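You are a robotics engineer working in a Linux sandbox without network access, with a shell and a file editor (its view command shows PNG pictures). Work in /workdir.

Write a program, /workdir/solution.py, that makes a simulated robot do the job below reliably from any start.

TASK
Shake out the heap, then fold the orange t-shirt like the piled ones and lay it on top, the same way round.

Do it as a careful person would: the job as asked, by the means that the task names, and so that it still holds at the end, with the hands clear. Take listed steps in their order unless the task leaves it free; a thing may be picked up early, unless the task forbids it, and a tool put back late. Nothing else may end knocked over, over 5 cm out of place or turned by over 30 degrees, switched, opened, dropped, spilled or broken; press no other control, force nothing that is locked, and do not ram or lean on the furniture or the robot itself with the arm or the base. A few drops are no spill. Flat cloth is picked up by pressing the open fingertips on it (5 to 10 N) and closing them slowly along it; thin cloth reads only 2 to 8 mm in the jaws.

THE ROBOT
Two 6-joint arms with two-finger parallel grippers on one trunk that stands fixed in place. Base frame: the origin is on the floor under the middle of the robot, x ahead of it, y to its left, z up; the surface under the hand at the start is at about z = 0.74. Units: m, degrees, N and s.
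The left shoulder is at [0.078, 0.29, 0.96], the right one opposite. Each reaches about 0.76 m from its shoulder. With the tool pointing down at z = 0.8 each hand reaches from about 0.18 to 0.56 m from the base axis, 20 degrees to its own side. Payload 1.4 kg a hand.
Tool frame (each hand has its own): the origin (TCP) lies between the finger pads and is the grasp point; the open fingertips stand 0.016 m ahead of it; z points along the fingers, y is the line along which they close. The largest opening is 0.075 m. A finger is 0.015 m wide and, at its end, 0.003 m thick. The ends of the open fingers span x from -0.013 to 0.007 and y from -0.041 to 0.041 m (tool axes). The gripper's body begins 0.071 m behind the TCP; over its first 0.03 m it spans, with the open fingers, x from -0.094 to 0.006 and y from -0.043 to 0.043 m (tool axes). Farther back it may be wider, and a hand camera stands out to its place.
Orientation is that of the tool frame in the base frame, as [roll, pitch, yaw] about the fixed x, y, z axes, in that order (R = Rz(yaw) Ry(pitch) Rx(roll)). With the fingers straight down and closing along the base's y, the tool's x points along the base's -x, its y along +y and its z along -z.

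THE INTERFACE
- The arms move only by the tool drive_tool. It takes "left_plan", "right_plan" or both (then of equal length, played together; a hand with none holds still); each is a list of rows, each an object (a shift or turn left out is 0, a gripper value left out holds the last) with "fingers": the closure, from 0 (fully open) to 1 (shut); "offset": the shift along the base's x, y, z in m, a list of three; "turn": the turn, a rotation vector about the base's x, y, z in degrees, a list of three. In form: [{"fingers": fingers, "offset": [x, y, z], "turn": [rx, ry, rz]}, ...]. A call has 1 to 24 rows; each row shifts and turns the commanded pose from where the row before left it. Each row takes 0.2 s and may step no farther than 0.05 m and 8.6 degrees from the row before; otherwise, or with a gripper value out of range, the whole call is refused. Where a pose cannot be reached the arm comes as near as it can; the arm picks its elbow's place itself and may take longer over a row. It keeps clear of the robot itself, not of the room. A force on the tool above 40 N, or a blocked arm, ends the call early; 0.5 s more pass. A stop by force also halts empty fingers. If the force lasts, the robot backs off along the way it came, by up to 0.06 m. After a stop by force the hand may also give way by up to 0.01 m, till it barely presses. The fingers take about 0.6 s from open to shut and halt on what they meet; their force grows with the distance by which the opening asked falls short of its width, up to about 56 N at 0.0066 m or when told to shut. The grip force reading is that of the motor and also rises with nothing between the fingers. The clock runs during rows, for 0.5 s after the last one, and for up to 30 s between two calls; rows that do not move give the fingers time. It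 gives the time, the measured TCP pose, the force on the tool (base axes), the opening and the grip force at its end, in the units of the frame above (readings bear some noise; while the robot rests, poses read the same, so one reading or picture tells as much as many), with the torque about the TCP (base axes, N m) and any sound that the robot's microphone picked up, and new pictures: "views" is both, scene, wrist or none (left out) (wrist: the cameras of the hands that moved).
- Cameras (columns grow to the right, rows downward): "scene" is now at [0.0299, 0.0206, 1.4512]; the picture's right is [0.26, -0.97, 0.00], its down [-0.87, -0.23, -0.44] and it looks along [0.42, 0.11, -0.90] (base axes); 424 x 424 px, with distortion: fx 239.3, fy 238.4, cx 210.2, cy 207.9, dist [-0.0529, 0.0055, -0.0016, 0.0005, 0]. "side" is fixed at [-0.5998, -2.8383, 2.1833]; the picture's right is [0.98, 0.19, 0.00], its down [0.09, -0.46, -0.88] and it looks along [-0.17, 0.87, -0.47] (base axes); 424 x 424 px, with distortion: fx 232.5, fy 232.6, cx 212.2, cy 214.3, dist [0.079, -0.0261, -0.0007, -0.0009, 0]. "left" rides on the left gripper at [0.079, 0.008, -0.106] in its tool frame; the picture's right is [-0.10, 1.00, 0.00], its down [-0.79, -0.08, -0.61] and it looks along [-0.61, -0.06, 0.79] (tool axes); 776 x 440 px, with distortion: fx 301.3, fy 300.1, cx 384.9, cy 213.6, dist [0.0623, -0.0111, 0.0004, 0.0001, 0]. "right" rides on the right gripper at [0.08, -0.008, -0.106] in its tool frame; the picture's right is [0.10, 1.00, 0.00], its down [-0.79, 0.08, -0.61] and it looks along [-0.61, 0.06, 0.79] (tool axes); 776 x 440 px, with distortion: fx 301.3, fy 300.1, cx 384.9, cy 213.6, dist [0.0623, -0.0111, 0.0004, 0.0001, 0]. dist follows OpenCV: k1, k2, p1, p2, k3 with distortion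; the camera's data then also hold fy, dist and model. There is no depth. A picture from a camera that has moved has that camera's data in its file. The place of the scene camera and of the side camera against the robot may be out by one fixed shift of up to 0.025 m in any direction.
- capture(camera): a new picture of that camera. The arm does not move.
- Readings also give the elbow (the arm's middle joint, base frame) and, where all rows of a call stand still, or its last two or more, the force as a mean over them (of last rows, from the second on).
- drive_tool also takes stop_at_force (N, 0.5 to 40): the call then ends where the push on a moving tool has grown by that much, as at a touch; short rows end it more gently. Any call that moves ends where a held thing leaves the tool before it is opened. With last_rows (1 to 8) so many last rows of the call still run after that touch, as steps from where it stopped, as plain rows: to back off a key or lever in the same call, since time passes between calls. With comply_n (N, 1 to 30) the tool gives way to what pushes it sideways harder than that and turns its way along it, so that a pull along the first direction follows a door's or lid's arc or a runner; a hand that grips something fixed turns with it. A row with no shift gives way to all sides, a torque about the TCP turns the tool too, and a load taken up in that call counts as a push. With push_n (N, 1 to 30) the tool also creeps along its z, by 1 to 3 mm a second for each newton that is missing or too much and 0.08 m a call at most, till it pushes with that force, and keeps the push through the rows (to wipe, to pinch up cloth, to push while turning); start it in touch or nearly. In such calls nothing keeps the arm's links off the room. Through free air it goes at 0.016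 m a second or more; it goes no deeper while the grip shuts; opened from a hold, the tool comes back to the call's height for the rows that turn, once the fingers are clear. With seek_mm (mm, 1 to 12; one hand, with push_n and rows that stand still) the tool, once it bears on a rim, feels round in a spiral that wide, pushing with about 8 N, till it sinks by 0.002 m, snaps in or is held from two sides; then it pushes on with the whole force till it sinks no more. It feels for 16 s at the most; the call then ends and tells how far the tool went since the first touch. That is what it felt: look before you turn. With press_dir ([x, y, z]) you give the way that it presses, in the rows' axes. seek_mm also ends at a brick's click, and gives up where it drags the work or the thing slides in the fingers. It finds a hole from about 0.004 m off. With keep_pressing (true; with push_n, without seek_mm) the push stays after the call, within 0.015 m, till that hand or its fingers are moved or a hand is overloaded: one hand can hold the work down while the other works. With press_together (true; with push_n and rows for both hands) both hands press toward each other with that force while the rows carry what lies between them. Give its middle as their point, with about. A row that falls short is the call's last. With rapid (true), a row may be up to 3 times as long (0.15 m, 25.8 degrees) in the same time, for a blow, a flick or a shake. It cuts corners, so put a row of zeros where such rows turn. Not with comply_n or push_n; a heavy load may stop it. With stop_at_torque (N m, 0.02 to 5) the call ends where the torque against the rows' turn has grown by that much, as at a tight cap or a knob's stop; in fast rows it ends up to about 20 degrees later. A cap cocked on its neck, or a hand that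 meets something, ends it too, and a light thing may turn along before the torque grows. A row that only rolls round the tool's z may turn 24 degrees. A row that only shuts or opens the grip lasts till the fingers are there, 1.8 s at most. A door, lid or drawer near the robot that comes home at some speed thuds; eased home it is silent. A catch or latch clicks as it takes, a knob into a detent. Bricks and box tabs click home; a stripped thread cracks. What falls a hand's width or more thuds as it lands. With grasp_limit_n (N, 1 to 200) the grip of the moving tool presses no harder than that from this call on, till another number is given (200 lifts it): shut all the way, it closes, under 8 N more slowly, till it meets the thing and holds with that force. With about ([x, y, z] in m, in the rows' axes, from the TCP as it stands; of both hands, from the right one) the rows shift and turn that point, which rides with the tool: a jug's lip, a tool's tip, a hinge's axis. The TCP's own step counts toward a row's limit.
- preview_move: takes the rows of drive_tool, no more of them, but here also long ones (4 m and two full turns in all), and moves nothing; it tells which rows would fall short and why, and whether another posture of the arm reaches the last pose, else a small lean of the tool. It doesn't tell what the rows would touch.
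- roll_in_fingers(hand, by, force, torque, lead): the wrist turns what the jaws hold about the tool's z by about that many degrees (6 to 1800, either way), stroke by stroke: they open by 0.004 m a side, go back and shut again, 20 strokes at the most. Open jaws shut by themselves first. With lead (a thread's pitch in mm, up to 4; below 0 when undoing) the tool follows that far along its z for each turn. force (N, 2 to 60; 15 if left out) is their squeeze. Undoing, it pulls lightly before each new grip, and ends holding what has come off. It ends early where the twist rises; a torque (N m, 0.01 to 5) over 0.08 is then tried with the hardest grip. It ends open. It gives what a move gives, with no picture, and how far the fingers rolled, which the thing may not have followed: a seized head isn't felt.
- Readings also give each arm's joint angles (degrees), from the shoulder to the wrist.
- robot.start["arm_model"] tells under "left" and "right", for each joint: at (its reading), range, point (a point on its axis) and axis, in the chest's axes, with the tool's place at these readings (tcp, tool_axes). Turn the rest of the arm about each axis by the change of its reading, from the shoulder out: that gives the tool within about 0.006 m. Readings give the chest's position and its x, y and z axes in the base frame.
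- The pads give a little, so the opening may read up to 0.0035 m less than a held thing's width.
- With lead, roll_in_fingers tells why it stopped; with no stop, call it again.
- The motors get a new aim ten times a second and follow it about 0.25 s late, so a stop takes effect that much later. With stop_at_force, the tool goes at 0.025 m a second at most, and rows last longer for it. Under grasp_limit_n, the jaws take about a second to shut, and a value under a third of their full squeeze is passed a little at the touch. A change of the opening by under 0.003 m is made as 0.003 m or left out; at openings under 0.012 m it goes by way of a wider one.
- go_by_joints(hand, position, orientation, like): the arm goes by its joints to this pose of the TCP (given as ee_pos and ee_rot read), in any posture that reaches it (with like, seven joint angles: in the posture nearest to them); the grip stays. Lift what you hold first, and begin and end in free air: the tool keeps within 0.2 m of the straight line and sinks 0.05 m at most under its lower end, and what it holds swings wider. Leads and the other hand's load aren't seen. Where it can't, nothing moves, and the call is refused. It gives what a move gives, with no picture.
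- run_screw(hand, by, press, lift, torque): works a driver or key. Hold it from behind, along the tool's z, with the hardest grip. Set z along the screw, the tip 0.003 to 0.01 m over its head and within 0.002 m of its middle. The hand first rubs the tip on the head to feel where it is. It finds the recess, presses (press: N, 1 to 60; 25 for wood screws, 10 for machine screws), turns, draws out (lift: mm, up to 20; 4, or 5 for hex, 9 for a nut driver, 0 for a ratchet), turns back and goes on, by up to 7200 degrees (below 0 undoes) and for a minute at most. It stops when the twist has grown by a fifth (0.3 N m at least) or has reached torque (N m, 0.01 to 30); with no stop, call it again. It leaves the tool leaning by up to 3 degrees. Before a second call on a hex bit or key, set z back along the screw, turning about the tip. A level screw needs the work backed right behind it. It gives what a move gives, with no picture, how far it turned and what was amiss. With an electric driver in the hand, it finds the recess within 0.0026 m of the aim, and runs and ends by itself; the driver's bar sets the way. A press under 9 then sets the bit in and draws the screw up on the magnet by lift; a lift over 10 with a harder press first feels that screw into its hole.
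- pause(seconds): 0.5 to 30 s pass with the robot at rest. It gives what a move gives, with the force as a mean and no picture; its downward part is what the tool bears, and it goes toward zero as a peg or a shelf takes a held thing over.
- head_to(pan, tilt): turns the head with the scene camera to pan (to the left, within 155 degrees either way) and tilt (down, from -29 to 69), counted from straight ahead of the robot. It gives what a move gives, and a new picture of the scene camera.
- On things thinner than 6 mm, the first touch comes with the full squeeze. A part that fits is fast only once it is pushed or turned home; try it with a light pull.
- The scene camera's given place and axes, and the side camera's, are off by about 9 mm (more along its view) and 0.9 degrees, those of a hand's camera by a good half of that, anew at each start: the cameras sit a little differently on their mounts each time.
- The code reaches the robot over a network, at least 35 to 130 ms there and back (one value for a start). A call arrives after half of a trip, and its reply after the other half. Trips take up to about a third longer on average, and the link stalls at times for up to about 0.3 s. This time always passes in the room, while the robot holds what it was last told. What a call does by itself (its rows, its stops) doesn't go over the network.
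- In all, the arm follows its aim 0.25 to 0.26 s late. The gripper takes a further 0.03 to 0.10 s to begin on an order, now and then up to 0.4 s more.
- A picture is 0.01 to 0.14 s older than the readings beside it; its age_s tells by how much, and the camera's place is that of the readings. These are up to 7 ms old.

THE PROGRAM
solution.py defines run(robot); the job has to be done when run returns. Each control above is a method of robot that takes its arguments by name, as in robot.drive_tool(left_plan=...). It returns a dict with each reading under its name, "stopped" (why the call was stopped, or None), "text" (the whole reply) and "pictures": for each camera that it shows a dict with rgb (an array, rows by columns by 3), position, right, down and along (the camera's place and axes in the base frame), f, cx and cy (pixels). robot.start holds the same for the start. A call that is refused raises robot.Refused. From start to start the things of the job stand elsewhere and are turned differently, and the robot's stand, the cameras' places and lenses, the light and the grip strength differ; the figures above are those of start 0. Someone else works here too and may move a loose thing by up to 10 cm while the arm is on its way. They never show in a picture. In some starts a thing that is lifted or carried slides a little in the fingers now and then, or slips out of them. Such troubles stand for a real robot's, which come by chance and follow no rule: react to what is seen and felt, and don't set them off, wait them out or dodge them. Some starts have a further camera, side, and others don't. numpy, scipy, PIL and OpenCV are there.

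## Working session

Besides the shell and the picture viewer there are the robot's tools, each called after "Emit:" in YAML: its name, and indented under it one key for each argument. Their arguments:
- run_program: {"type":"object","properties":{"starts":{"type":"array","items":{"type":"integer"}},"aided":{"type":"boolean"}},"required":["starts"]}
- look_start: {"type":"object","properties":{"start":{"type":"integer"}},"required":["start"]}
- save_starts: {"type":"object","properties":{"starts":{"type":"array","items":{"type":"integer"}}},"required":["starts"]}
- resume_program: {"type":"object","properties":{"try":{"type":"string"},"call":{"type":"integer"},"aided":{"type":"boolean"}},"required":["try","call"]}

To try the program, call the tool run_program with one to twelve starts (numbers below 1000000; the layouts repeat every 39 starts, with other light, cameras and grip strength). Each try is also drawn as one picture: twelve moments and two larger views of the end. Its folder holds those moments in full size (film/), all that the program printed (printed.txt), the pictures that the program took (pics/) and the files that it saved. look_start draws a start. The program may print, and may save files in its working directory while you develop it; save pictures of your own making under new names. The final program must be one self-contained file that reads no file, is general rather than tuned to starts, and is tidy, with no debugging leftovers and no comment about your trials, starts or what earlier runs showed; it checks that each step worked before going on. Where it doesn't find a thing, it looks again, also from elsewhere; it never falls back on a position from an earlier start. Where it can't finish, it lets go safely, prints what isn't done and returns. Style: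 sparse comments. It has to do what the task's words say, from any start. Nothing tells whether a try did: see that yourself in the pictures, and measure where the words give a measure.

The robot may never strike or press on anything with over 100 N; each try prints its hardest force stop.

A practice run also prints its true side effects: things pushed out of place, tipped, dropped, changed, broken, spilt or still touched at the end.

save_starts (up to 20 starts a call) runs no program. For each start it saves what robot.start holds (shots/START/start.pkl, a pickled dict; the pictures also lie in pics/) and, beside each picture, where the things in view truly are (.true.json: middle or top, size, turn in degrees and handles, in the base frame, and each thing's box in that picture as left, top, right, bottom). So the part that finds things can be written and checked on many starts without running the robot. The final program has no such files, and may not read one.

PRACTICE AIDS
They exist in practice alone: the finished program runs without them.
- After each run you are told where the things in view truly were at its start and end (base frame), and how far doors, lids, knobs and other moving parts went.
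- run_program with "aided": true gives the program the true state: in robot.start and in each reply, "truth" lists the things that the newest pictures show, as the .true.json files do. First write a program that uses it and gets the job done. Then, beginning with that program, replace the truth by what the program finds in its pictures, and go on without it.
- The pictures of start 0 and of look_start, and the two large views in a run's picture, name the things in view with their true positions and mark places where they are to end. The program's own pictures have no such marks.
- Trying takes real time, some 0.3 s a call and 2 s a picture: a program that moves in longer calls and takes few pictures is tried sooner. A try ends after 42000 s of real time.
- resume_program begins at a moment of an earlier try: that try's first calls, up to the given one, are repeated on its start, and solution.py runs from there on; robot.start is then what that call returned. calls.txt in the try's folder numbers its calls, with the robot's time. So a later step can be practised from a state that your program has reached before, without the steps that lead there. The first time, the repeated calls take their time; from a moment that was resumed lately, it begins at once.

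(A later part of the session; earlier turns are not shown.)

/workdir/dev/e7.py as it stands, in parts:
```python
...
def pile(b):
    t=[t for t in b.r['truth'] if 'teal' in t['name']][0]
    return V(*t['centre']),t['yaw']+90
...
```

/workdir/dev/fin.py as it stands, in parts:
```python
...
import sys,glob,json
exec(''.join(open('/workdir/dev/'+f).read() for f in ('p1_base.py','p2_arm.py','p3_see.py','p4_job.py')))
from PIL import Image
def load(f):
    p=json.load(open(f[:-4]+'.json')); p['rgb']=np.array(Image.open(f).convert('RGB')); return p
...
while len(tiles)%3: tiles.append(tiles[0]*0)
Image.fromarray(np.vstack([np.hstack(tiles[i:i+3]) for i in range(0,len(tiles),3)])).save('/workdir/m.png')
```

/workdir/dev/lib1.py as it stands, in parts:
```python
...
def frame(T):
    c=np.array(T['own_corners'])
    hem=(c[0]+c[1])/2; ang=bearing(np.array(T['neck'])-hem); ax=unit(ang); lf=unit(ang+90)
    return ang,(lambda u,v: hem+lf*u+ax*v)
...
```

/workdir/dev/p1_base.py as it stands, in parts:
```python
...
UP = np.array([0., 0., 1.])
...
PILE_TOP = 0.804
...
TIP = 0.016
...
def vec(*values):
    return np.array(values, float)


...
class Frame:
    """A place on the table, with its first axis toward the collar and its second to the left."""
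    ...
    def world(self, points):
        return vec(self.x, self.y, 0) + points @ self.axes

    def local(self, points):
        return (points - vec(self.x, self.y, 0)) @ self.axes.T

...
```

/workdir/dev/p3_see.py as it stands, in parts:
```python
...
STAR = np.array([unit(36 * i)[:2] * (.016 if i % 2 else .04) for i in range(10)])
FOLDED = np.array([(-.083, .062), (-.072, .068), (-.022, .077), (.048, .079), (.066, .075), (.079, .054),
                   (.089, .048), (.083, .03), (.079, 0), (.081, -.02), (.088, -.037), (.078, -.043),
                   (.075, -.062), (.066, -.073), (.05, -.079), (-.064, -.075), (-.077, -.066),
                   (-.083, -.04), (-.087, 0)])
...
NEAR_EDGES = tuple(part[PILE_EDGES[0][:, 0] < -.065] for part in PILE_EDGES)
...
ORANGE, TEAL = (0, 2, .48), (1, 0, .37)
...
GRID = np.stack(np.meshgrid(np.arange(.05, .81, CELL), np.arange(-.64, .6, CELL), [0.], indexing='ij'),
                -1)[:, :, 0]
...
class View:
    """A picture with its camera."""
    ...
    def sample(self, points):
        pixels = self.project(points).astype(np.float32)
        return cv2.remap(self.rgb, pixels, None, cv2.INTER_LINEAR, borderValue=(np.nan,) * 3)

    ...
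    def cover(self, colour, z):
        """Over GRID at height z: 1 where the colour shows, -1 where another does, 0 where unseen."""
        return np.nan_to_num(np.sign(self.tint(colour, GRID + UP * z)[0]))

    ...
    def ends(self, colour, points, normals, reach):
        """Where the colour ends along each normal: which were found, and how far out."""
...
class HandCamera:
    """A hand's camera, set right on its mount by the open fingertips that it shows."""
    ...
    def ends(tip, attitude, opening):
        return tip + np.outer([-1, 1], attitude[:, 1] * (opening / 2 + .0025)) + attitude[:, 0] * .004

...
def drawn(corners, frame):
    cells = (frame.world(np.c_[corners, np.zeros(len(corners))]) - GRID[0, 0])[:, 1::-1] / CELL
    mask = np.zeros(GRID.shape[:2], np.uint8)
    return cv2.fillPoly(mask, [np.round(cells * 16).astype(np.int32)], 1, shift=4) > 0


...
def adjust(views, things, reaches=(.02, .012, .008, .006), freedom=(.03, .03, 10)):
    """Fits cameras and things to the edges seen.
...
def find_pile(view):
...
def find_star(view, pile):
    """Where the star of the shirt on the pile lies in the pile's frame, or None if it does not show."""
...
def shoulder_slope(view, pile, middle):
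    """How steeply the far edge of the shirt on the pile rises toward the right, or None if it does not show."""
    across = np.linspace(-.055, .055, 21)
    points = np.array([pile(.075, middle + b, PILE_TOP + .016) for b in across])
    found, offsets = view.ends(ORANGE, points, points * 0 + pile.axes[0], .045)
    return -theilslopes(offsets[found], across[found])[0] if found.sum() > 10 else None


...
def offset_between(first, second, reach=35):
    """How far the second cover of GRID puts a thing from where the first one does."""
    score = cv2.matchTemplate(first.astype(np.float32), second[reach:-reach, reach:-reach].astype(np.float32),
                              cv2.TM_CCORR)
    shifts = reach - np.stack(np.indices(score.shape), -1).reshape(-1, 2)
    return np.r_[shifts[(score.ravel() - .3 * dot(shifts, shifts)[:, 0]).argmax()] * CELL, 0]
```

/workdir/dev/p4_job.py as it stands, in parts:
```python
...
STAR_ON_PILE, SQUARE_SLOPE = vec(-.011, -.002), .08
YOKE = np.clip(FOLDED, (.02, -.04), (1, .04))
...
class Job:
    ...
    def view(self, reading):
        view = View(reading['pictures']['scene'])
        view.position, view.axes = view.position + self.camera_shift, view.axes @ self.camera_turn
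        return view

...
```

```bash
cd /workdir; cat runs/063_start322/log.txt | cut -c1-330 | tail -30; ls runs/063_start322
```

```text
092 stack>drape>landing>landing>landing>peek>carry t=242/2245 | l [ 0.317 -0.212  0.852] e[ 5 -5 16] F[0 0 1] g0.0070 | r [ 0.315 -0.301  0.837] e[0 1 1] F[0 4 3] g0.0065
       landing [-6. -1. 35.]
093 stack>drape                  t=243/2282 | l [ 0.315 -0.205  0.844] e[ 3  2 -2] F[-1 -1 -1] g0.0300 | r [ 0.313 -0.3    0.844] e[-2  2 -3] F[ 1  0 -3] g0.0305
094 stack>drape>let_go           t=244/2304 | l [ 0.314 -0.205  0.844] e[ 3  2 -2] F[ 0  0 -1] g0.0300 | r [ 0.313 -0.3    0.844] e[-2  2 -3] F[ 1  1 -2] g0.0305
095 stack>drape>let_go           t=246/2354 | l [ 0.292 -0.157  0.935] e[ 0  0 -4] F[ 1 -2 -2] g0.0300 | r [ 0.292 -0.35   0.935] e[ 1  2 -1] F[ 2  1 -2] g0.0305
096 look>park>travel             t=251/2360 | l [0.253 0.52  0.962] e[3 0 2] F[2 3 1] g0.0300 | r [ 0.202 -0.579  0.981] e[2 1 1] F[-3  5 -4] g0.0305
097 look                         t=0/2361
      T c [0.355, -0.251, 0.825] top 0.857 open 0.28 neck [0.458, -0.251, 0.805] own [[0.397, -0.225, 0.806], [0.409, -0.314, 0.81], [0.397, -0.224, 0.827], [0.367, -0.236, 0.815]] pile (0.368 -0.249 1.0) corners [[0.291, -0.192, 0.825], [0.287, -0.315, 0.844], [0.454, -0.322, 0.805], [0.445, -0.173, 0.806]]
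    see: pile (0.369 -0.250 2.5) state 6 area 0.0277 | pile err [ 1. -1.] 1.5
098 pat>travel                   t=254/2363 | r [ 0.345 -0.251  0.924] e[ 1 -1  3] F[-3 -1  1] g0.0305
099 pat                          t=255/2364 | r [ 0.346 -0.25   0.875] e[2 1 4] F[3 0 2] g0.0564
100 pat                          t=258/2425 | r [ 0.346 -0.25   0.819] e[2 1 8] F[0 0 3] g0.0564
101 pat                          t=260/2464 | r [ 0.341 -0.251  0.866] e[-2  0 -5] F[ 1  0 -2] g0.0564
102 pat                          t=260/2470 | r [ 0.322 -0.234  0.869] e[ 2  0 -2] F[ 1 -2  0] g0.0564
103 pat                          t=264/2520 | r [ 0.323 -0.234  0.818] e[3 0 7] F[0 1 3] g0.0564
104 pat                          t=265/2554 | r [ 0.317 -0.235  0.866] e[-3 -1 -5] F[ 0  0 -2] g0.0564
105 pat                          t=266/2555 | r [ 0.324 -0.269  0.87 ] e[ 3  1 -1] F[0 0 1] g0.0564
106 pat                          t=269/2599 | r [ 0.323 -0.269  0.817] e[2 1 6] F[2 0 1] g0.0564
107 pat                          t=270/2638 | r [ 0.318 -0.27   0.867] e[-3  0 -4] F[ 1 -1 -2] g0.0564
108 pat                          t=272/2639 | r [ 0.319 -0.27   0.918] e[-2  0 -3] F[-1  0 -3] g0.0564
109 look>park>travel             t=274/2640 | l [0.254 0.52  0.963] e[4 0 3] F[ 1  1 -1] g0.0300 | r [ 0.198 -0.582  0.981] e[-2 -2  1] F[-3  6 -4] g0.0564
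110 look                         t=0/2641
      T c [0.351, -0.251, 0.819] top 0.844 open 0.29 neck [0.454, -0.248, 0.806] own [[0.396, -0.226, 0.806], [0.409, -0.315, 0.81], [0.392, -0.223, 0.826], [0.365, -0.235, 0.815]] pile (0.368 -0.249 1.0) corners [[0.272, -0.205, 0.831], [0.275, -0.315, 0.83], [0.448, -0.325, 0.805], [0.439, -0.171, 0.809]]
    see: pile (0.369 -0.250 2.5) state 6 area 0.0299 | pile err [ 1. -1.] 1.5
111 _run_code>closeup>travel     t=276/2644 | r [ 0.338 -0.25   0.918] e[ 0 -1 -2] F[4 0 0] g0.0751
      T c [0.351, -0.251, 0.819] top 0.844 open 0.29 neck [0.454, -0.248, 0.806] own [[0.396, -0.226, 0.806], [0.409, -0.315, 0.81], [0.392, -0.223, 0.826], [0.365, -0.235, 0.815]] pile (0.368 -0.249 1.0) corners [[0.272, -0.205, 0.831], [0.275, -0.315, 0.83], [0.448, -0.325, 0.805], [0.439, -0.171, 0.809]]
112 _run_code>closeup>travel     t=279/2647 | r [ 0.34  -0.35   0.889] e[ 1 -1 -1] F[4 0 0] g0.0751
      T c [0.351, -0.251, 0.819] top 0.844 open 0.29 neck [0.454, -0.248, 0.806] own [[0.396, -0.226, 0.806], [0.409, -0.315, 0.81], [0.392, -0.223, 0.826], [0.365, -0.235, 0.815]] pile (0.368 -0.249 1.0) corners [[0.272, -0.205, 0.831], [0.275, -0.315, 0.83], [0.448, -0.325, 0.805], [0.439, -0.171, 0.809]]
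113 closeup>park>travel          t=283/2650 | l [0.253 0.52  0.963] e[3 0 3] F[ 1  1 -1] g0.0300 | r [ 0.2   -0.578  0.979] e[ 0  2 -1] F[-3  5 -3] g0.0751
      T c [0.351, -0.251, 0.819] top 0.844 open 0.29 neck [0.454, -0.248, 0.806] own [[0.396, -0.226, 0.806], [0.409, -0.315, 0.81], [0.392, -0.223, 0.826], [0.365, -0.235, 0.815]] pile (0.368 -0.249 1.0) corners [[0.272, -0.205, 0.831], [0.275, -0.315, 0.83], [0.448, -0.325, 0.805], [0.439, -0.171, 0.809]]
al01.jpg
al02.jpg
al03.jpg
al04.jpg
al05.jpg
al06.jpg
al07.jpg
al08.jpg
al09.jpg
al10.jpg
al11.jpg
al12.jpg
al13.jpg
al14.jpg
al15.jpg
al16.jpg
al17.jpg
al18.jpg
al19.jpg
al20.jpg
al21.jpg
al22.jpg
al23.jpg
al24.jpg
al25.jpg
al26.jpg
calls.txt
cam.pkl
film
film.png
log.txt
ov046.jpg
ov059.jpg
peek1.pkl
pics
printed.txt
see002.npz
see003.npz
see006.npz
see013.npz
see031.npz
see039.npz
see050.npz
see063.npz
see080.npz
see097.npz
see110.npz
solution.py
state.pkl
```

```bash
cd /workdir; ls runs/*/peek*.pkl | wc -l; cat > dev/pk8.py <<'E'
import sys, pickle, glob
exec(''.join(open('/workdir/dev/'+f).read() for f in ('p1_base.py','p2_arm.py','p3_see.py','p4_job.py')))
def tr(T):
    o=[t for t in T if 'orange' in t['name']][0]; p=[t for t in T if 'teal' in t['name']]
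    return o,(Frame(*p[0]['centre'][:2],p[0]['yaw']+90) if p else None)
R=[]
for f in sys.argv[1:]:
    d=pickle.load(open(f,'rb')); pile=Frame(*d['pile'])
    if not d.get('during'): continue
    P=tr(d['during'])[1] or pile
    o=tr(d['during'])[0]; n=P.local(np.array(o['neck'])); c=P.local(np.array(o['centre']))
    cam=HandCamera.__new__(HandCamera); cam.shift=d['shift']; v0=cam.view(*d['sight']); tip=d['sight'][1]
    v=adjust([(v0,tip,vec(.006,.006,.003,3,3,3))],[(TEAL,NEAR_EDGES,pile)],freedom=0)[0][0]
    s=find_star(v,pile)
    name=f.split('runs/')[-1][:-4].replace('/peek',':').replace('_start','/')
    teal=(v.cover(TEAL, PILE_TOP)[drawn(YOKE, pile)] > 0).sum()
    across = np.linspace(-.055, .055, 21)
    points = np.array([pile(.075, b, PILE_TOP + .016) for b in across])
    found, off = v.ends(ORANGE, points, points * 0 + pile.axes[0], .045)
    e=np.median(off[found]) if found.sum()>10 else np.nan
    a=np.nan if s is None else s[0]-STAR_ON_PILE[0]
    R.append((c[0]*1e3,'%-12s c %4.0f neck %4.0f z %.3f | star %4.0f edge %4.0f (%d) teal %d hand %4.0f'%(name,c[0]*1e3,n[0]*1e3,o['neck'][2],a*1e3,e*1e3,found.sum(),teal,pile.local(tip)[0]*1e3)))
for _,l in sorted(R): print(l)
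E
python dev/pk8.py runs/06[0-3]*/peek*.pkl
```

```text
112
061/237:1    c  -33 neck   48 z 0.806 | star  -15 edge  -26 (21) teal 84 hand  -50
061/265:1    c  -33 neck   59 z 0.806 | star  -28 edge  -17 (21) teal 129 hand  -66
060/208:1    c  -25 neck   67 z 0.806 | star  -27 edge  -13 (21) teal 0 hand  -57
063/315:1    c  -24 neck   61 z 0.806 | star  -15 edge  -11 (21) teal 42 hand  -41
060/198:1    c  -23 neck   71 z 0.806 | star  -21 edge   -5 (21) teal 0 hand  -55
061/247:1    c  -23 neck   70 z 0.806 | star  -20 edge  -18 (21) teal 0 hand  -57
063/312:1    c  -22 neck   70 z 0.806 | star  -17 edge  -13 (21) teal 0 hand  -52
061/246:1    c  -19 neck   69 z 0.806 | star  -11 edge  -16 (21) teal 0 hand  -59
062/237:1    c  -18 neck   72 z 0.806 | star  -21 edge   -5 (21) teal 0 hand  -44
062/304:1    c  -18 neck   58 z 0.808 | star  nan edge   -2 (19) teal 0 hand  -41
063/304:1    c  -18 neck   75 z 0.806 | star  -10 edge   -8 (20) teal 0 hand  -47
061/242:1    c  -18 neck   77 z 0.806 | star  -17 edge   -5 (21) teal 0 hand  -50
063/324:1    c  -18 neck   68 z 0.806 | star   -9 edge  -16 (19) teal 4 hand  -53
060/219:1    c  -16 neck   75 z 0.806 | star  -13 edge  -18 (20) teal 0 hand  -52
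061/264:1    c  -15 neck   85 z 0.806 | star  -19 edge   -0 (21) teal 0 hand  -57
061/245:1    c  -15 neck   63 z 0.808 | star  -23 edge  -13 (21) teal 0 hand  -59
063/312:2    c  -15 neck   78 z 0.806 | star  -11 edge   -7 (21) teal 0 hand  -40
060/206:2    c  -14 neck   70 z 0.807 | star  -11 edge    4 (21) teal 0 hand  -57
062/303:1    c  -14 neck   80 z 0.806 | star  -17 edge    2 (21) teal 0 hand  -46
063/317:1    c  -13 neck   80 z 0.806 | star   -6 edge  -10 (21) teal 0 hand  -41
062/286:1    c  -13 neck   64 z 0.806 | star  nan edge  -22 (21) teal 28 hand  -35
062/246:1    c  -13 neck   84 z 0.806 | star   -8 edge   -2 (21) teal 0 hand  -50
060/203:1    c  -12 neck   76 z 0.806 | star  -18 edge  -12 (21) teal 0 hand  -59
061/259:1    c  -12 neck   77 z 0.806 | star  -23 edge  -18 (21) teal 0 hand  -52
063/322:1    c  -11 neck   90 z 0.805 | star   -9 edge   -3 (21) teal 0 hand  -57
062/284:1    c  -11 neck   80 z 0.806 | star  -14 edge   -0 (21) teal 0 hand  -45
061/265:2    c  -11 neck   87 z 0.806 | star   -3 edge   11 (21) teal 0 hand  -41
062/296:1    c  -10 neck   86 z 0.805 | star  -15 edge   -6 (21) teal 0 hand  -45
063/318:1    c   -9 neck   85 z 0.806 | star   -5 edge   -5 (21) teal 0 hand  -46
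063/312:3    c   -8 neck   85 z 0.806 | star   -2 edge    1 (21) teal 0 hand  -35
061/263:1    c   -8 neck   71 z 0.809 | star   -6 edge   -1 (21) teal 0 hand  -56
062/246:2    c   -8 neck   89 z 0.804 | star    2 edge    0 (21) teal 0 hand  -39
061/235:1    c   -8 neck   91 z 0.803 | star   -6 edge  -11 (21) teal 0 hand  -55
060/225:1    c   -7 neck   78 z 0.806 | star  -14 edge   -3 (21) teal 0 hand  -49
060/196:1    c   -7 neck   91 z 0.804 | star   -3 edge   -0 (21) teal 0 hand  -56
062/284:2    c   -6 neck   88 z 0.806 | star   -0 edge    5 (21) teal 0 hand  -41
061/236:1    c   -6 neck   75 z 0.806 | star   -6 edge  -13 (21) teal 0 hand  -57
060/219:2    c   -6 neck   87 z 0.805 | star   -7 edge  -19 (20) teal 0 hand  -36
060/212:1    c   -6 neck   82 z 0.806 | star  -11 edge    4 (21) teal 0 hand  -51
063/248:1    c   -5 neck   84 z 0.806 | star  nan edge   -5 (21) teal 0 hand  -45
060/206:1    c   -5 neck   85 z 0.806 | star    1 edge    9 (21) teal 0 hand  -54
063/304:2    c   -5 neck   93 z 0.801 | star  -13 edge   -2 (21) teal 0 hand  -53
062/302:1    c   -4 neck   77 z 0.806 | star   -6 edge    5 (21) teal 0 hand  -44
061/242:2    c   -4 neck   88 z 0.805 | star   -1 edge    5 (21) teal 0 hand  -37
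061/248:1    c   -4 neck   96 z 0.795 | star   -3 edge   -4 (21) teal 0 hand  -60
061/247:2    c   -4 neck   91 z 0.804 | star   -8 edge   -1 (21) teal 0 hand  -44
060/201:1    c   -4 neck   91 z 0.803 | star  -13 edge   -9 (21) teal 0 hand  -51
060/199:1    c   -4 neck   97 z 0.799 | star    2 edge    2 (21) teal 0 hand  -49
063/315:3    c   -3 neck   85 z 0.806 | star   11 edge    5 (21) teal 0 hand  -33
062/281:2    c   -3 neck   89 z 0.803 | star    4 edge    0 (21) teal 0 hand  -31
060/198:2    c   -3 neck   95 z 0.801 | star    1 edge    9 (21) teal 0 hand  -44
060/208:2    c   -3 neck   92 z 0.803 | star   -3 edge    3 (21) teal 0 hand  -34
063/303:1    c   -3 neck  102 z 0.802 | star    6 edge   14 (21) teal 0 hand  -40
061/263:2    c   -3 neck   88 z 0.805 | star   -8 edge   -2 (21) teal 0 hand  -44
063/315:2    c   -3 neck   83 z 0.806 | star   11 edge    6 (21) teal 0 hand  -30
063/319:1    c   -2 neck   89 z 0.810 | star  -13 edge   -9 (19) teal 0 hand  -51
062/281:1    c   -2 neck   88 z 0.804 | star    1 edge   -9 (21) teal 0 hand  -37
061/245:2    c   -2 neck   85 z 0.806 | star   -6 edge   -7 (21) teal 0 hand  -39
061/235:2    c   -1 neck   96 z 0.793 | star    4 edge   -9 (20) teal 0 hand  -45
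061/236:2    c   -1 neck   86 z 0.805 | star   -5 edge   -7 (21) teal 0 hand  -43
060/220:1    c    0 neck   90 z 0.803 | star  -13 edge   -9 (21) teal 0 hand  -54
062/302:2    c    1 neck   88 z 0.805 | star   -3 edge    5 (21) teal 0 hand  -32
062/274:1    c    1 neck   94 z 0.800 | star   -2 edge   -8 (21) teal 0 hand  -54
061/264:2    c    1 neck   97 z 0.790 | star    3 edge    3 (21) teal 0 hand  -42
061/263:3    c    2 neck   92 z 0.799 | star   -6 edge   -0 (21) teal 0 hand  -36
060/203:2    c    2 neck   95 z 0.800 | star   -3 edge   -6 (21) teal 0 hand  -36
062/302:3    c    2 neck   89 z 0.804 | star   -2 edge    7 (21) teal 0 hand  -31
062/277:1    c    2 neck   96 z 0.798 | star   14 edge   11 (21) teal 0 hand  -37
062/290:2    c    2 neck   96 z 0.797 | star   -7 edge    2 (21) teal 0 hand  -42
060/203:3    c    2 neck   97 z 0.797 | star   -1 edge   -4 (21) teal 0 hand  -32
062/237:2    c    3 neck   94 z 0.800 | star    1 edge    5 (21) teal 0 hand  -22
062/303:2    c    3 neck   98 z 0.795 | star    5 edge    6 (21) teal 0 hand  -33
063/323:1    c    3 neck   98 z 0.793 | star    9 edge    6 (21) teal 0 hand  -51
063/304:3    c    3 neck   95 z 0.792 | star    1 edge    4 (21) teal 0 hand  -47
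062/290:1    c    3 neck   92 z 0.797 | star   -1 edge   14 (20) teal 0 hand  -49
060/225:2    c    4 neck   92 z 0.802 | star   -1 edge    3 (21) teal 0 hand  -40
063/314:1    c    4 neck   99 z 0.786 | star   17 edge   -7 (17) teal 0 hand  -50
060/201:2    c    5 neck   94 z 0.793 | star   -3 edge   -8 (21) teal 0 hand  -44
063/314:2    c    7 neck  100 z 0.783 | star   13 edge   -5 (19) teal 0 hand  -43
063/319:2    c    7 neck   95 z 0.794 | star   -8 edge   -5 (21) teal 0 hand  -49
061/259:2    c    7 neck   92 z 0.798 | star   -5 edge   -5 (21) teal 0 hand  -39
062/304:2    c    8 neck   88 z 0.803 | star   -3 edge    7 (21) teal 0 hand  -23
062/286:2    c    8 neck   88 z 0.804 | star    0 edge   -3 (21) teal 0 hand  -23
062/296:2    c    9 neck   99 z 0.791 | star    2 edge   -1 (21) teal 0 hand  -32
063/319:3    c   11 neck   94 z 0.796 | star   -1 edge    0 (21) teal 0 hand  -53
060/220:2    c   12 neck   98 z 0.792 | star   -7 edge  -14 (21) teal 0 hand  -41
063/248:2    c   16 neck   96 z 0.790 | star    9 edge    2 (21) teal 0 hand  -26
062/304:3    c   29 neck  101 z 0.790 | star   17 edge   16 (20) teal 0 hand  -12
```

```bash
cd /workdir; python dev/pk8.py runs/0*/peek*.pkl > /tmp/pk8.txt; python - <<'E'
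import re,numpy as np
R=np.array([[float(x) for x in re.search(r'c +(\S+) neck +(\S+) z (\S+) \| star +(\S+) edge +(\S+) \((\d+)\) teal (\d+) hand +(\S+)',l).groups()] for l in open('/tmp/pk8.txt')])
print(len(R)); ok=np.isfinite(R).all(1); Q=R[ok]
# unrolled neck position
nk=Q[:,1]+np.maximum(.806-Q[:,2],0)*600
for name,y in (('c',Q[:,0]),('neck',nk),('mix',(Q[:,0]+nk)/2)):
  for cols in ([3],[4],[3,4]):
    A=np.c_[Q[:,cols],np.ones(len(Q))]; w=np.linalg.lstsq(A,y,rcond=None)[0]; print(name,cols,w.round(2),(A@w-y).std().round(1))
E
grep nan /tmp/pk8.txt
```

```text
112
c [3] [ 0.77 -1.14] 6.9
c [4] [ 0.54 -3.95] 8.9
c [3, 4] [ 0.72  0.11 -1.17] 6.9
neck [3] [ 1.06 94.37] 8.9
neck [4] [ 0.71 90.42] 11.9
neck [3, 4] [1.010e+00 9.000e-02 9.435e+01] 8.9
mix [3] [ 0.92 46.62] 7.2
mix [4] [ 0.63 43.23] 9.8
mix [3, 4] [ 0.87  0.1  46.59] 7.2
062/304:1    c  -18 neck   58 z 0.808 | star  nan edge   -2 (19) teal 0 hand  -41
062/286:1    c  -13 neck   64 z 0.806 | star  nan edge  -22 (21) teal 28 hand  -35
063/248:1    c   -5 neck   84 z 0.806 | star  nan edge   -5 (21) teal 0 hand  -45
```

```bash
cd /workdir; cat dev/p1_base.py; cat dev/p2_arm.py
```

```text
"""Shakes out the orange t-shirt, folds it like the piled ones and lays it on their pile."""
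import copy
from contextlib import suppress

import cv2
import numpy as np
from scipy.ndimage import binary_fill_holes, distance_transform_edt
from scipy.optimize import least_squares
from scipy.spatial.distance import cdist
from scipy.spatial.transform import Rotation
from scipy.stats import theilslopes

HANDS = ('left', 'right')
SIDE = {'left': 1, 'right': -1}
UP = np.array([0., 0., 1.])
TABLE = 0.74
PILE_TOP = 0.804
FLOOR = TABLE + .002
TIP = 0.016


class Failed(Exception):
    """A step did not work."""


class Missed(Failed):
    """A grip did not work, and the shirt has not been lifted."""


def vec(*values):
    return np.array(values, float)


def dot(a, b):
    return (a * b).sum(-1, keepdims=True)


def unit(degrees):
    return vec(np.cos(np.radians(degrees)), np.sin(np.radians(degrees)), 0)


def turn(degrees):
    return Rotation.from_rotvec(np.array(degrees, float), degrees=True).as_matrix()


def turn_between(start, end):
    return Rotation.from_matrix(end @ start.T).as_rotvec(degrees=True)


def facing(heading, lean=0, tilt=0):
    """Fingers down, closing across the heading; lean swings them ahead, tilt to the left."""
    return turn([0, 0, heading]) @ turn([tilt, 0, 0]) @ turn([0, -lean, 0]) @ np.diag([-1., 1, -1])


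class Frame:
    """A place on the table, with its first axis toward the collar and its second to the left."""

    def __init__(self, x, y, angle):
        self.x, self.y, self.angle = x, y, angle
        self.axes = np.array([unit(angle), unit(angle + 90), UP])

    def __call__(self, along, across, z=0.):
        return self.world(vec(along, across, z))

    def world(self, points):
        return vec(self.x, self.y, 0) + points @ self.axes

    def local(self, points):
        return (points - vec(self.x, self.y, 0)) @ self.axes.T

    def moved(self, along=0., across=0., angle=0.):
        return Frame(*self(along, across)[:2], self.angle + angle)

    def toward(self, other, share):
        return Frame(*(a + (b - a) * share for a, b in
                       ((self.x, other.x), (self.y, other.y), (self.angle, other.angle))))


# ---------------------------------------------------------------- arms

BASES = {hand: vec(.06, .3 * SIDE[hand], .96) for hand in HANDS}
LINKS = (0.264, 0.2522, 0.0739, 0.1825)
KINK = 13.75
JOINT_LOW, JOINT_HIGH = vec(-150, -84, 30, -83, -70, -112), vec(150, 114, 165, 83, 70, 112)
STIFFNESS = vec(80, 78, 80, 15, 12, 12)
RADII = vec(*[.035] * 4, .05, .04, .04, .04, .045, .035, .04, .035, .04, .05, .03, .025)
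WRIST, BULKY = slice(8, 11), [-4, -3, -1]
# Balls round a hand (tool axes from the fingertips, and radius), which must clear the trunk's front beam.
HULL = np.array([(-.075, .041, -.078, .027), (-.075, -.041, -.078, .027), (-.008, .016, -.076, .05),
                 (-.008, -.016, -.076, .05), (.097, 0, -.13, .018), (-.012, 0, -.037, .049), (-.042, 0, -.193, .032)])
BEAM = (-1, -1, .8), (.161, 1, .858)
LEEWAY = np.array([(lean, tilt, yaw) for lean in range(-40, 41, 5) for tilt in range(-45, 46, 9)
                   for yaw in range(-30, 31, 10)], float)


def outside(points, low, high):
    """How far the points are from the box between these corners."""
    return np.linalg.norm(points - np.clip(points, low, high), axis=-1)


class Posture:
    """Joints and covering balls of an arm with its fingertips at tip; takes many attitudes at once."""

    def __init__(self, hand, tip, attitude):
        base, x, z = BASES[hand], attitude[..., 0], attitude[..., 2]
        wrist = tip - LINKS[3] * z - .044 * x
        out = (wrist - base) * vec(1, 1, 0)
        out /= np.sqrt(dot(out, out))
        across = np.cross(UP, out)
        last = z - across * dot(z, across)
        last /= np.sqrt(dot(last, last))
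        normal = np.cross(last, across)
        shoulder, knuckle = base + .02 * out, wrist - LINKS[2] * last
        span = np.sqrt(dot(knuckle - shoulder, knuckle - shoulder))

        def pitch(v):
            return np.arctan2(dot(v, out), v[..., 2:]) % (2 * np.pi)

        bend = (LINKS[0] ** 2 + span ** 2 - LINKS[1] ** 2) / (2 * LINKS[0] * span)
        upper = pitch(knuckle - shoulder) - np.arccos(np.clip(bend, -1, 1))
        elbow = shoulder + LINKS[0] * (out * np.sin(upper) + UP * np.cos(upper))
        fore = pitch(knuckle - elbow)
        self.joints = vec(0, 0, KINK, -KINK, 0, 0) + np.degrees(np.concatenate(
            [np.arctan2(out[..., 1:2], out[..., :1]), upper, fore - upper, pitch(last) - fore,
             np.arcsin(dot(z, across)), np.arctan2(dot(np.cross(x, normal), z), -dot(normal, x))], -1))
        self.slack = (np.minimum(self.joints - JOINT_LOW, JOINT_HIGH - self.joints).min(-1)
                      - 1e3 * np.maximum(span[..., 0] - LINKS[0] - LINKS[1], 0))
        self.balls = np.stack([
            *(a + (b - a) * t for a, b in ((shoulder, elbow), (elbow, knuckle)) for t in (0, .25, .5, .75)),
            knuckle, wrist + .04 * normal, wrist + .07 * normal, wrist + .035 * z, tip - .13 * z - .044 * x,
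            tip - .11 * z - .05 * x, tip - .05 * z, tip - .122 * z + .08 * x], -2)
        hull = np.concatenate([self.balls[..., WRIST, :], tip + HULL[:, :3] @ np.swapaxes(attitude, -1, -2)], -2)
        self.clearance = (outside(hull, *BEAM) - np.r_[RADII[WRIST], HULL[:, 3]]).min(-1)
        self.heel = hull[..., 3:5, 2].min(-1) - HULL[0, 3]
        self.pivots = [base, shoulder, elbow, knuckle, wrist, wrist]
        self.hinges = [UP, across, across, across, normal, z]


def pose_of(hand, joints):
    out, across = unit(joints[0]), unit(joints[0] + 90)
    upper, fore, last = (out * np.sin(a) + UP * np.cos(a) for a in
                         np.radians(np.cumsum(joints[1:4]) - vec(0, KINK, 0)))
    z = last * np.cos(np.radians(joints[4])) + across * np.sin(np.radians(joints[4]))
    x = turn(z * joints[5]) @ np.cross(across, last)
    wrist = BASES[hand] + .02 * out + vec(*LINKS[:3]) @ np.array([upper, fore, last])
    return wrist + LINKS[3] * z + .044 * x, np.column_stack([x, np.cross(z, x), z])


def pressing(hand, tip, attitude, force):
    """The command under which the soft joints press the fingertips down at tip with that force."""
    arm = Posture(hand, tip, attitude)
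    hinges = np.array(arm.hinges)
    levers = np.cross(hinges, tip - np.array(arm.pivots))
    give = levers @ (-force * UP) / STIFFNESS
    return tip + give @ levers, turn(np.degrees(give @ hinges)) @ attitude


def sunk(hand, pose, z):
    """The pose at height z on the slanting line along which the arm gives way when it presses down."""
    tip, attitude = pose
    give = pressing(hand, tip, attitude, 1)[0] - tip
    return tip + give * (z - tip[2]) / give[2], attitude


def gaps(left, right):
    apart = cdist(left.reshape(-1, 3), right.reshape(-1, 3)).reshape(*left.shape[:2], *right.shape[:2])
    return (apart - RADII[:, None, None] - RADII).min((1, 3))


def attitudes(hand, tips, wish, pile, level, before):
    """The least costly attitudes near the wished one at all tips: costs, attitudes and balls at each tip."""
    leeway = LEEWAY[LEEWAY[:, 1] == 0] if level else LEEWAY
    options = wish @ turn(np.outer(leeway[:, 0], [0, -1, 0])) @ turn(np.outer(leeway[:, 1], [1, 0, 0]))
    cost, margin = leeway ** 2 @ vec(1, 1, 4 if level else 2), 7 if level else 4
    if before:
        options = options @ turn(np.outer(leeway[:, 2], [0, 0, 2]))
        rolls = Posture(hand, tips[0], options).joints[:, 5] - Posture(hand, *before[hand]).joints[5]
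        cost += 1e3 * np.maximum(np.abs(rolls) - 80, 0) + .2 * (turn_between(before[hand][1], options) ** 2).sum(1)
    else:
        options = turn(np.outer(leeway[:, 2], UP)) @ options
    arms = [Posture(hand, tip, options) for tip in tips]
    for arm in arms:
        room = arm.balls[:, BULKY, 2] - TABLE
        if pile is not None:
            room = np.minimum(room, outside(pile.local(arm.balls[:, BULKY]), (-.09, -.085, 0), (.09, .085, PILE_TOP)))
        room = np.minimum((room - RADII[BULKY]).min(1) - .01, arm.clearance - .02)
        if level:  # the fingertips must meet the table before the gripper's body does
            cost += 3e6 * np.maximum(TABLE + .003 - arm.heel, 0)
        elbow = np.minimum(arm.joints[:, 2] - JOINT_LOW[2], JOINT_HIGH[2] - arm.joints[:, 2])
        cost += (1e6 * np.maximum(-room, 0) + 1e3 * np.maximum(margin - arm.slack, 0) + 3e3 * np.maximum(-arm.slack, 0)
                 + (60 if before else 1e3) * np.maximum(margin + 15 - elbow, 0))
    best = np.argsort(cost)[:200]
    return cost[best], options[best], [arm.balls[best] for arm in arms]


def shifted(poses, offset):
    return {hand: (tip + (offset[hand] if isinstance(offset, dict) else offset), attitude)
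            for hand, (tip, attitude) in poses.items()}


def parted(poses, distance):
    """The poses with each hand that much farther from the other one."""
    line = poses['left'][0] - poses['right'][0]
    return shifted(poses, {hand: line / np.linalg.norm(line) * distance * SIDE[hand] for hand in HANDS})


def jaws(poses, opening):
    """The poses at which the lower fingertips of tilted jaws, that far open, lie at the given ones."""
    return shifted(poses, {hand: attitude[:, 1] * np.sign(attitude[2, 1]) * opening / 2
                           for hand, (_, attitude) in poses.items()})


class Arms:
    """Moves the hands by poses: {hand: (fingertip position, attitude)}."""

    PARKED = {'left': (vec(.25, .52, .96), facing(0, 10)), 'right': (vec(.2, -.58, .98), facing(-40))}

    def __init__(self, robot):
        self.robot, self.reading, self.pile = robot, robot.start, None
        self.aim = {hand: self.pose(hand) for hand in HANDS}

    def pose(self, hand):
        attitude = Rotation.from_euler('xyz', self.reading[hand + '_ee_rot'], degrees=True).as_matrix()
        return np.array(self.reading[hand + '_ee_pos']) + TIP * attitude[:, 2], attitude

    def sight(self, hand):
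        return self.reading['pictures'][hand], *self.pose(hand), self.reading[hand + '_finger_gap']

    def holding(self, least=.0004):
        """Whether each hand has at least that much cloth between its fingers."""
        return [least < self.reading[hand + '_finger_gap'] < .02 for hand in HANDS]

    def arrange(self, wish, *others, level=False, before=None):
        """Keeps the fingertips where wished and turns the hands so that the arms get there, and to the others.

        Level keeps the slope of the jaws. Given the poses before, the hands stay near them.
        """
        options = [attitudes(hand, [poses[hand][0] for poses in (wish, *others)], attitude, self.pile, level, before)
                   for hand, (_, attitude) in wish.items()]
        total = options[0][0]
        if len(wish) == 2:
            apart = np.min(list(map(gaps, options[0][2], options[1][2])), 0)
            total = total[:, None] + options[1][0] + 2e5 * np.maximum(.036 - apart, 0)
        picks = np.unravel_index(total.argmin(), total.shape)
        return {hand: (wish[hand][0], option[1][i]) for hand, option, i in zip(wish, options, picks)}

    def chain(self, *wishes):
        """Arranges one wish after the other, from where the hands are."""
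        ways = [self.aim]
        for wish in wishes:
            ways.append(self.arrange(wish, before=ways[-1]))
        return ways[1:]

    def play(self, steps, openings=None, views=None, **options):
        """Runs one row a step and returns whether all were done."""
        for first in range(0, len(steps), 24):
            plans = {hand + '_plan': [] for hand in steps[0]}
            for i, step in enumerate(steps[first:first + 24], first):
                for hand, (tip, attitude) in step.items():
                    tip0, attitude0 = self.aim[hand]
                    row = {'offset': (tip - tip0 - TIP * (attitude - attitude0)[:, 2]).tolist(),
                           'turn': turn_between(attitude0, attitude).tolist()}
                    if openings is not None:
                        row['fingers'] = float(1 - openings[min(i, len(openings) - 1)] / .075)
                    plans[hand + '_plan'].append(row)
                    self.aim[hand] = tip, attitude
            if views and first + 24 >= len(steps):
                options['views'] = views
            self.reading = self.robot.drive_tool(**plans, **options)
            if self.reading['stopped'] or 'short by' in self.reading['text']:
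                self.aim.update({hand: self.pose(hand) for hand in steps[0]})
                return False
        return True

    def route(self, ways, speed, rate=40):
        """Steps of one row each along the ways, at that speed and turning rate."""
        keys = [{hand: self.aim[hand] for hand in ways[0]}, *ways]
        turns = [{h: turn_between(a[h][1], b[h][1]) for h in b} for a, b in zip(keys, ways)]
        times = np.cumsum([0] + [
            max(max(np.linalg.norm(b[h][0] - a[h][0]) / speed, np.linalg.norm(t[h]) / rate, 1e-6) for h in b)
            for a, b, t in zip(keys, ways, turns)])
        steps = []
        for now in np.linspace(0, times[-1], int(times[-1] / .2) + 2)[1:]:
            i = min(np.searchsorted(times, now), len(ways)) - 1
            share = (now - times[i]) / (times[i + 1] - times[i])
            steps.append({h: (tip + (ways[i][h][0] - tip) * share, turn(turns[i][h] * share) @ attitude)
                          for h, (tip, attitude) in keys[i].items()})
        return steps

    def go(self, *ways, speed=.2, rest=0, **options):
        steps = self.route(ways, speed)
        return self.play(steps + steps[-1:] * rest, **options)

    def travel(self, goal, **options):
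        """Goes through free air by even turns of the joints."""
        for _ in range(3):
            ends = {h: (Posture(h, *self.aim[h]).joints, Posture(h, *goal[h]).joints) for h in goal}
            ways = [{h: pose_of(h, a + (b - a) * share) for h, (a, b) in ends.items()}
                    for share in np.linspace(0, 1, 13)[1:-1]]
            arrived = self.go(*ways, goal, speed=.235, **options)
            astray = [hand for hand in goal if np.linalg.norm(self.pose(hand)[0] - goal[hand][0]) > .016]
            if arrived and not astray:
                return
            self.aim.update({hand: self.pose(hand) for hand in astray})
        raise Failed('the hands could not get to their place')

    def park(self, **options):
        self.travel(self.PARKED, **options)

    def carry(self, *ways, speed=.18, **options):
        """Follows the ways with cloth in both hands, and goes on after a mere hitch."""
        for _ in range(3):
            done = self.go(*ways, speed=speed, **options)
            if not all(self.holding()):
                raise Failed('the shirt slipped out of the fingers')
            if done:
                return
            distance = [sum(np.linalg.norm(way[h][0] - self.aim[h][0]) for h in HANDS) for way in ways]
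            ways = ways[min(np.argmin(distance) + 1, len(ways) - 1):]
        if distance[-1] > .04:
            raise Failed('the hands could not carry the shirt on')

    def press(self, poses, force, **options):
        """Lowers the fingertips on to what lies under them, till they press with about that force."""
        poses = dict(poses)
        ways = [{hand: sunk(hand, pose, pose[0][2] + .012) for hand, pose in poses.items()}]
        for _ in range(4):
            if not self.go(*ways, {hand: pressing(hand, *pose, force) for hand, pose in poses.items()},
                           speed=.025, rest=2, stop_at_force=25, **options):
                raise Missed('the hands could not get down to the shirt')
            excess = {hand: self.reading.get(hand + '_mean force', self.reading[hand + '_force'])[2] - force
                      for hand in poses}
            wrong = [hand for hand in poses if not -1.5 < excess[hand] < 8]
            if not wrong:
                return
            ways = []
            for hand in wrong:
                poses[hand] = sunk(hand, poses[hand], self.pose(hand)[0][2] - (.002 if excess[hand] < 0 else 0))

    def pinch(self, opening):
        """Closes the pressing fingertips along the cloth."""
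        self.play([shifted(self.aim, UP * .0015 * (i % 2)) for i in range(7)],
                  openings=[*np.linspace(opening, .015, 6)[1:], 0])

    def ease(self):
        """Takes any pressure off the fingertips."""
        self.go({hand: (self.pose(hand)[0] + UP * .008, self.aim[hand][1]) for hand in HANDS}, speed=.05)

    def let_go(self):
        self.play([self.aim] * 2, openings=[.03])
        back = shifted(self.aim, {hand: -.04 * attitude[:, 2] for hand, (_, attitude) in self.aim.items()})
        self.go(*self.chain(back, shifted(parted(back, .025), UP * .07)), speed=.1)

    def grounded(self, poses, opening):
        """Eases tilted jaws that press on the table, and returns the poses of their lower fingertips."""
        self.play([{hand: pressing(hand, *sunk(hand, pose, self.pose(hand)[0][2]), 2) for hand, pose in poses.items()}])
        return jaws(self.aim, -opening)

    def wedge(self, end, opening):
        """Slides the lower fingertips of tilted jaws under the cloth to the end, and returns their poses."""
        for _ in range(4):
            if self.go(jaws(end, opening), speed=.025, stop_at_force=22):
                return end
            stuck = max(HANDS, key=lambda hand: np.linalg.norm(jaws(end, opening)[hand][0] - self.aim[hand][0]))
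            end = {**end, **shifted({stuck: end[stuck]}, UP * .0015)}
            self.go({stuck: shifted(parted(self.aim, .004), UP * .004)[stuck]})
        raise Missed('the fingers could not get under the shirt')

    def gather(self, start, end, opening):
        """Shuts tilted jaws while their lower fingertips slide along the table from start to end."""
        openings = [*np.linspace(opening, .015, 8)[1:], 0, 0]
        self.play([jaws(shifted(start, {hand: (end[hand][0] - start[hand][0]) * (opening - width) / (opening - .01)
                                        for hand in HANDS}), width) for width in np.maximum(openings, .01)],
                  openings=openings)

    def unclasp(self, way):
        """Opens tilted jaws and draws them off the cloth's end along the way."""
        self.play([self.aim] * 2, openings=[.032])
        self.go(*self.chain(shifted(self.aim, way)), speed=.06)
        self.go(*self.chain(*(shifted(parted(self.aim, .5 * rise), UP * rise) for rise in (.03, .06, .1))), speed=.15)
```

```bash
cd /workdir; cat > dev/pk9.py <<'E'
import sys, pickle, glob, json
exec(''.join(open('/workdir/dev/'+f).read() for f in ('p1_base.py','p2_arm.py','p3_see.py','p4_job.py')))
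from PIL import Image
def tr(T):
    o=[t for t in T if 'orange' in t['name']][0]; p=[t for t in T if 'teal' in t['name']]
    return o,(Frame(*p[0]['centre'][:2],p[0]['yaw']+90) if p else None)
def star2(view, pile, cut):
    z = PILE_TOP + .031
    rgb, orange = view.sample(GRID + UP * z), (view.cover(ORANGE, z) > 0) & drawn(1.2 * FOLDED, pile)
    seen = np.where(orange, -1., rgb[..., 2] > .5 * np.median(rgb[orange, 0]))
    def pattern(frame):
        return (2. * drawn(.95 * STAR, frame) - drawn(1.4 * STAR, frame)) * (frame.local(GRID)[..., 0] > cut)
    star = pile(0, 0) + offset_between(pattern(pile), seen)
    found = pattern(Frame(*star[:2], pile.angle))
    return '%4.0f %4.0f (%.2f)'%(*(pile.local(star)[:2]-STAR_ON_PILE)*1e3, seen[found > 0].mean() - seen[found < 0].mean())
def load(f):
    p=json.load(open(f[:-4]+'.json')); p['rgb']=np.array(Image.open(f).convert('RGB')); return p
tiles=[]
for f in sys.argv[1:]:
    if f.endswith('pkl'):
        d=pickle.load(open(f,'rb')); pile=Frame(*d['pile'])
        if not d.get('during'): continue
        P=tr(d['during'])[1] or pile
        o=tr(d['during'])[0]; n=P.local(np.array(o['neck'])); c=P.local(np.array(o['centre']))
        cam=HandCamera.__new__(HandCamera); cam.shift=d['shift']; v0=cam.view(*d['sight']); tip=d['sight'][1]
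    else:
        v0=View(load(f)); M=np.array([[.1,1,0],[-.79,.08,-.61],[-.61,.06,.79]]).T; att=v0.axes@np.linalg.inv(M)
        tip=v0.position-att@vec(.08,-.008,-.106-TIP); n=c=vec(np.nan,np.nan)
        pile=find_pile(View(load(f.split('pics/')[0]+'pics/002_scene.png')))
    v=adjust([(v0,tip,vec(.006,.006,.003,3,3,3))],[(TEAL,NEAR_EDGES,pile)],freedom=0)[0][0]
    name=f.split('runs/')[-1][:-4].replace('/peek',':').replace('_start','/').replace('/pics/',':')
    across = np.linspace(-.055, .055, 21)
    points = np.array([pile(.075, b, PILE_TOP + .016) for b in across])
    found, off = v.ends(ORANGE, points, points * 0 + pile.axes[0], .045)
    e=np.median(off[found]) if found.sum()>10 else np.nan
    print('%-12s c %4.0f %4.0f neck %4.0f |'%(name,c[0]*1e3,c[1]*1e3,n[0]*1e3),*[star2(v,pile,k) for k in (-1,-.004,.004)],'edge %.0f slope %.2f hand %s'%(e*1e3,shoulder_slope(v,pile,0) or 0,(pile.local(tip)*1e3).round()))
    N=300; r=.13; a,b=np.meshgrid(np.linspace(r,-r,N),np.linspace(r,-r,N),indexing='ij')
    im=np.nan_to_num(v.sample(pile.world(np.dstack([a,b,0*a+PILE_TOP+.025])))).clip(0,255).astype(np.uint8)
    cv2.polylines(im,[np.round((r-FOLDED[:,::-1])/(2*r)*(N-1)).astype(np.int32)],True,(0,255,255),1); cv2.putText(im,name,(4,16),0,.5,(255,255,0),1); tiles.append(im)
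while len(tiles)%5: tiles.append(tiles[0]*0)
Image.fromarray(np.vstack([np.hstack(tiles[i:i+5]) for i in range(0,min(len(tiles),25),5)])).save('/workdir/m.png')
E
python - <<'E' > /tmp/peeks.txt
import glob,json,numpy as np
for d in sorted(glob.glob('/workdir/runs/064_*')):
    for f in sorted(glob.glob(d+'/pics/*_right.json'))[3:]:
        j=json.load(open(f))
        if j['position'][1]<-.15 and j['position'][2]>.93: print(f[:-5]+'.png')
E
wc -l /tmp/peeks.txt; python dev/pk9.py runs/062_start304/peek1.pkl runs/062_start286/peek1.pkl runs/063_start248/peek1.pkl $(cat /tmp/peeks.txt)
```

```text
18 /tmp/peeks.txt
062/304:1    c  -18    8 neck   58 |  -16   10 (0.24)  -29   25 (0.53)   10   -2 (-0.07) edge -2 slope 0.23 hand [-41. -54. 843.]
062/286:1    c  -13   -1 neck   64 |   -2  -14 (0.38)  -20   -7 (0.89)  -20   -7 (0.92) edge -22 slope 0.35 hand [-35. -59. 840.]
063/248:1    c   -5    3 neck   84 |    7    8 (0.40)  -11    8 (0.78)  -13    7 (0.96) edge -5 slope 0.12 hand [-45. -46. 846.]
064/32:105_right c  nan  nan neck  nan |   12   16 (1.17)    8   17 (1.48)    8   17 (1.40) edge -1 slope 0.06 hand [-19. -48. 849.]
064/33:113_right c  nan  nan neck  nan |   -7   14 (0.97)  -15   15 (1.26)  -15   15 (1.19) edge -3 slope 0.15 hand [-35. -47. 839.]
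064/33:118_right c  nan  nan neck  nan |   -1    6 (0.94)   -9    4 (1.29)   -9    4 (1.24) edge -0 slope 0.06 hand [-30. -56. 838.]
064/34:104_right c  nan  nan neck  nan |   -4   -2 (1.50)   -4   -2 (1.61)   -4   -2 (1.56) edge 1 slope 0.10 hand [-68. -43. 844.]
064/35:117_right c  nan  nan neck  nan |  -17    3 (0.76)  -19   -1 (1.14)  -19   -1 (1.06) edge -6 slope 0.06 hand [-65. -49. 840.]
064/35:122_right c  nan  nan neck  nan |    1    1 (0.76)   -4   -4 (1.13)   -8   -4 (1.13) edge 0 slope 0.16 hand [-51. -53. 841.]
064/36:107_right c  nan  nan neck  nan |    7    7 (1.25)    2    3 (1.35)    5    3 (1.29) edge -1 slope -0.14 hand [-65. -57. 840.]
064/37:106_right c  nan  nan neck  nan |   -1    9 (0.95)   -5    7 (1.40)   -5    7 (1.36) edge -2 slope 0.15 hand [-30. -47. 839.]
064/38:101_right c  nan  nan neck  nan |   -3    9 (0.27)  -13    9 (0.41)  -19   11 (0.49) edge -7 slope 0.14 hand [-38. -45. 842.]
064/38:106_right c  nan  nan neck  nan |   11   14 (0.36)    1   14 (0.54)    1   14 (0.67) edge 3 slope 0.02 hand [-18. -46. 844.]
064/38:111_right c  nan  nan neck  nan |   28   15 (0.39)   20   16 (0.55)   20   16 (0.67) edge 25 slope -0.03 hand [  2. -45. 843.]
064/405:111_right c  nan  nan neck  nan |    8   -8 (1.47)    8   -8 (1.55)    8   -8 (1.63) edge 17 slope -0.07 hand [-58. -61. 840.]
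064/405:116_right c  nan  nan neck  nan |    6   -2 (1.38)    4   -1 (1.57)    6   -2 (1.56) edge 21 slope 0.01 hand [-53. -56. 842.]
064/406:106_right c  nan  nan neck  nan |   -2   -3 (1.00)   -4   -4 (1.51)   -4   -4 (1.51) edge 6 slope 0.14 hand [-23. -62. 838.]
064/408:103_right c  nan  nan neck  nan |  -13   16 (0.84)  -15   14 (1.31)  -15   14 (1.26) edge -8 slope 0.12 hand [-51. -55. 838.]
064/408:108_right c  nan  nan neck  nan |    7    5 (0.79)    5    3 (1.15)   -1    2 (1.09) edge -2 slope 0.10 hand [-41. -67. 838.]
064/410:100_right c  nan  nan neck  nan |    9   14 (0.97)    1   10 (1.23)    3   14 (1.23) edge 28 slope 0.08 hand [-64. -61. 845.]
064/416:102_right c  nan  nan neck  nan |   11   14 (1.30)   11   14 (1.63)   11   14 (1.63) edge 1 slope 0.03 hand [-29. -60. 851.]
```

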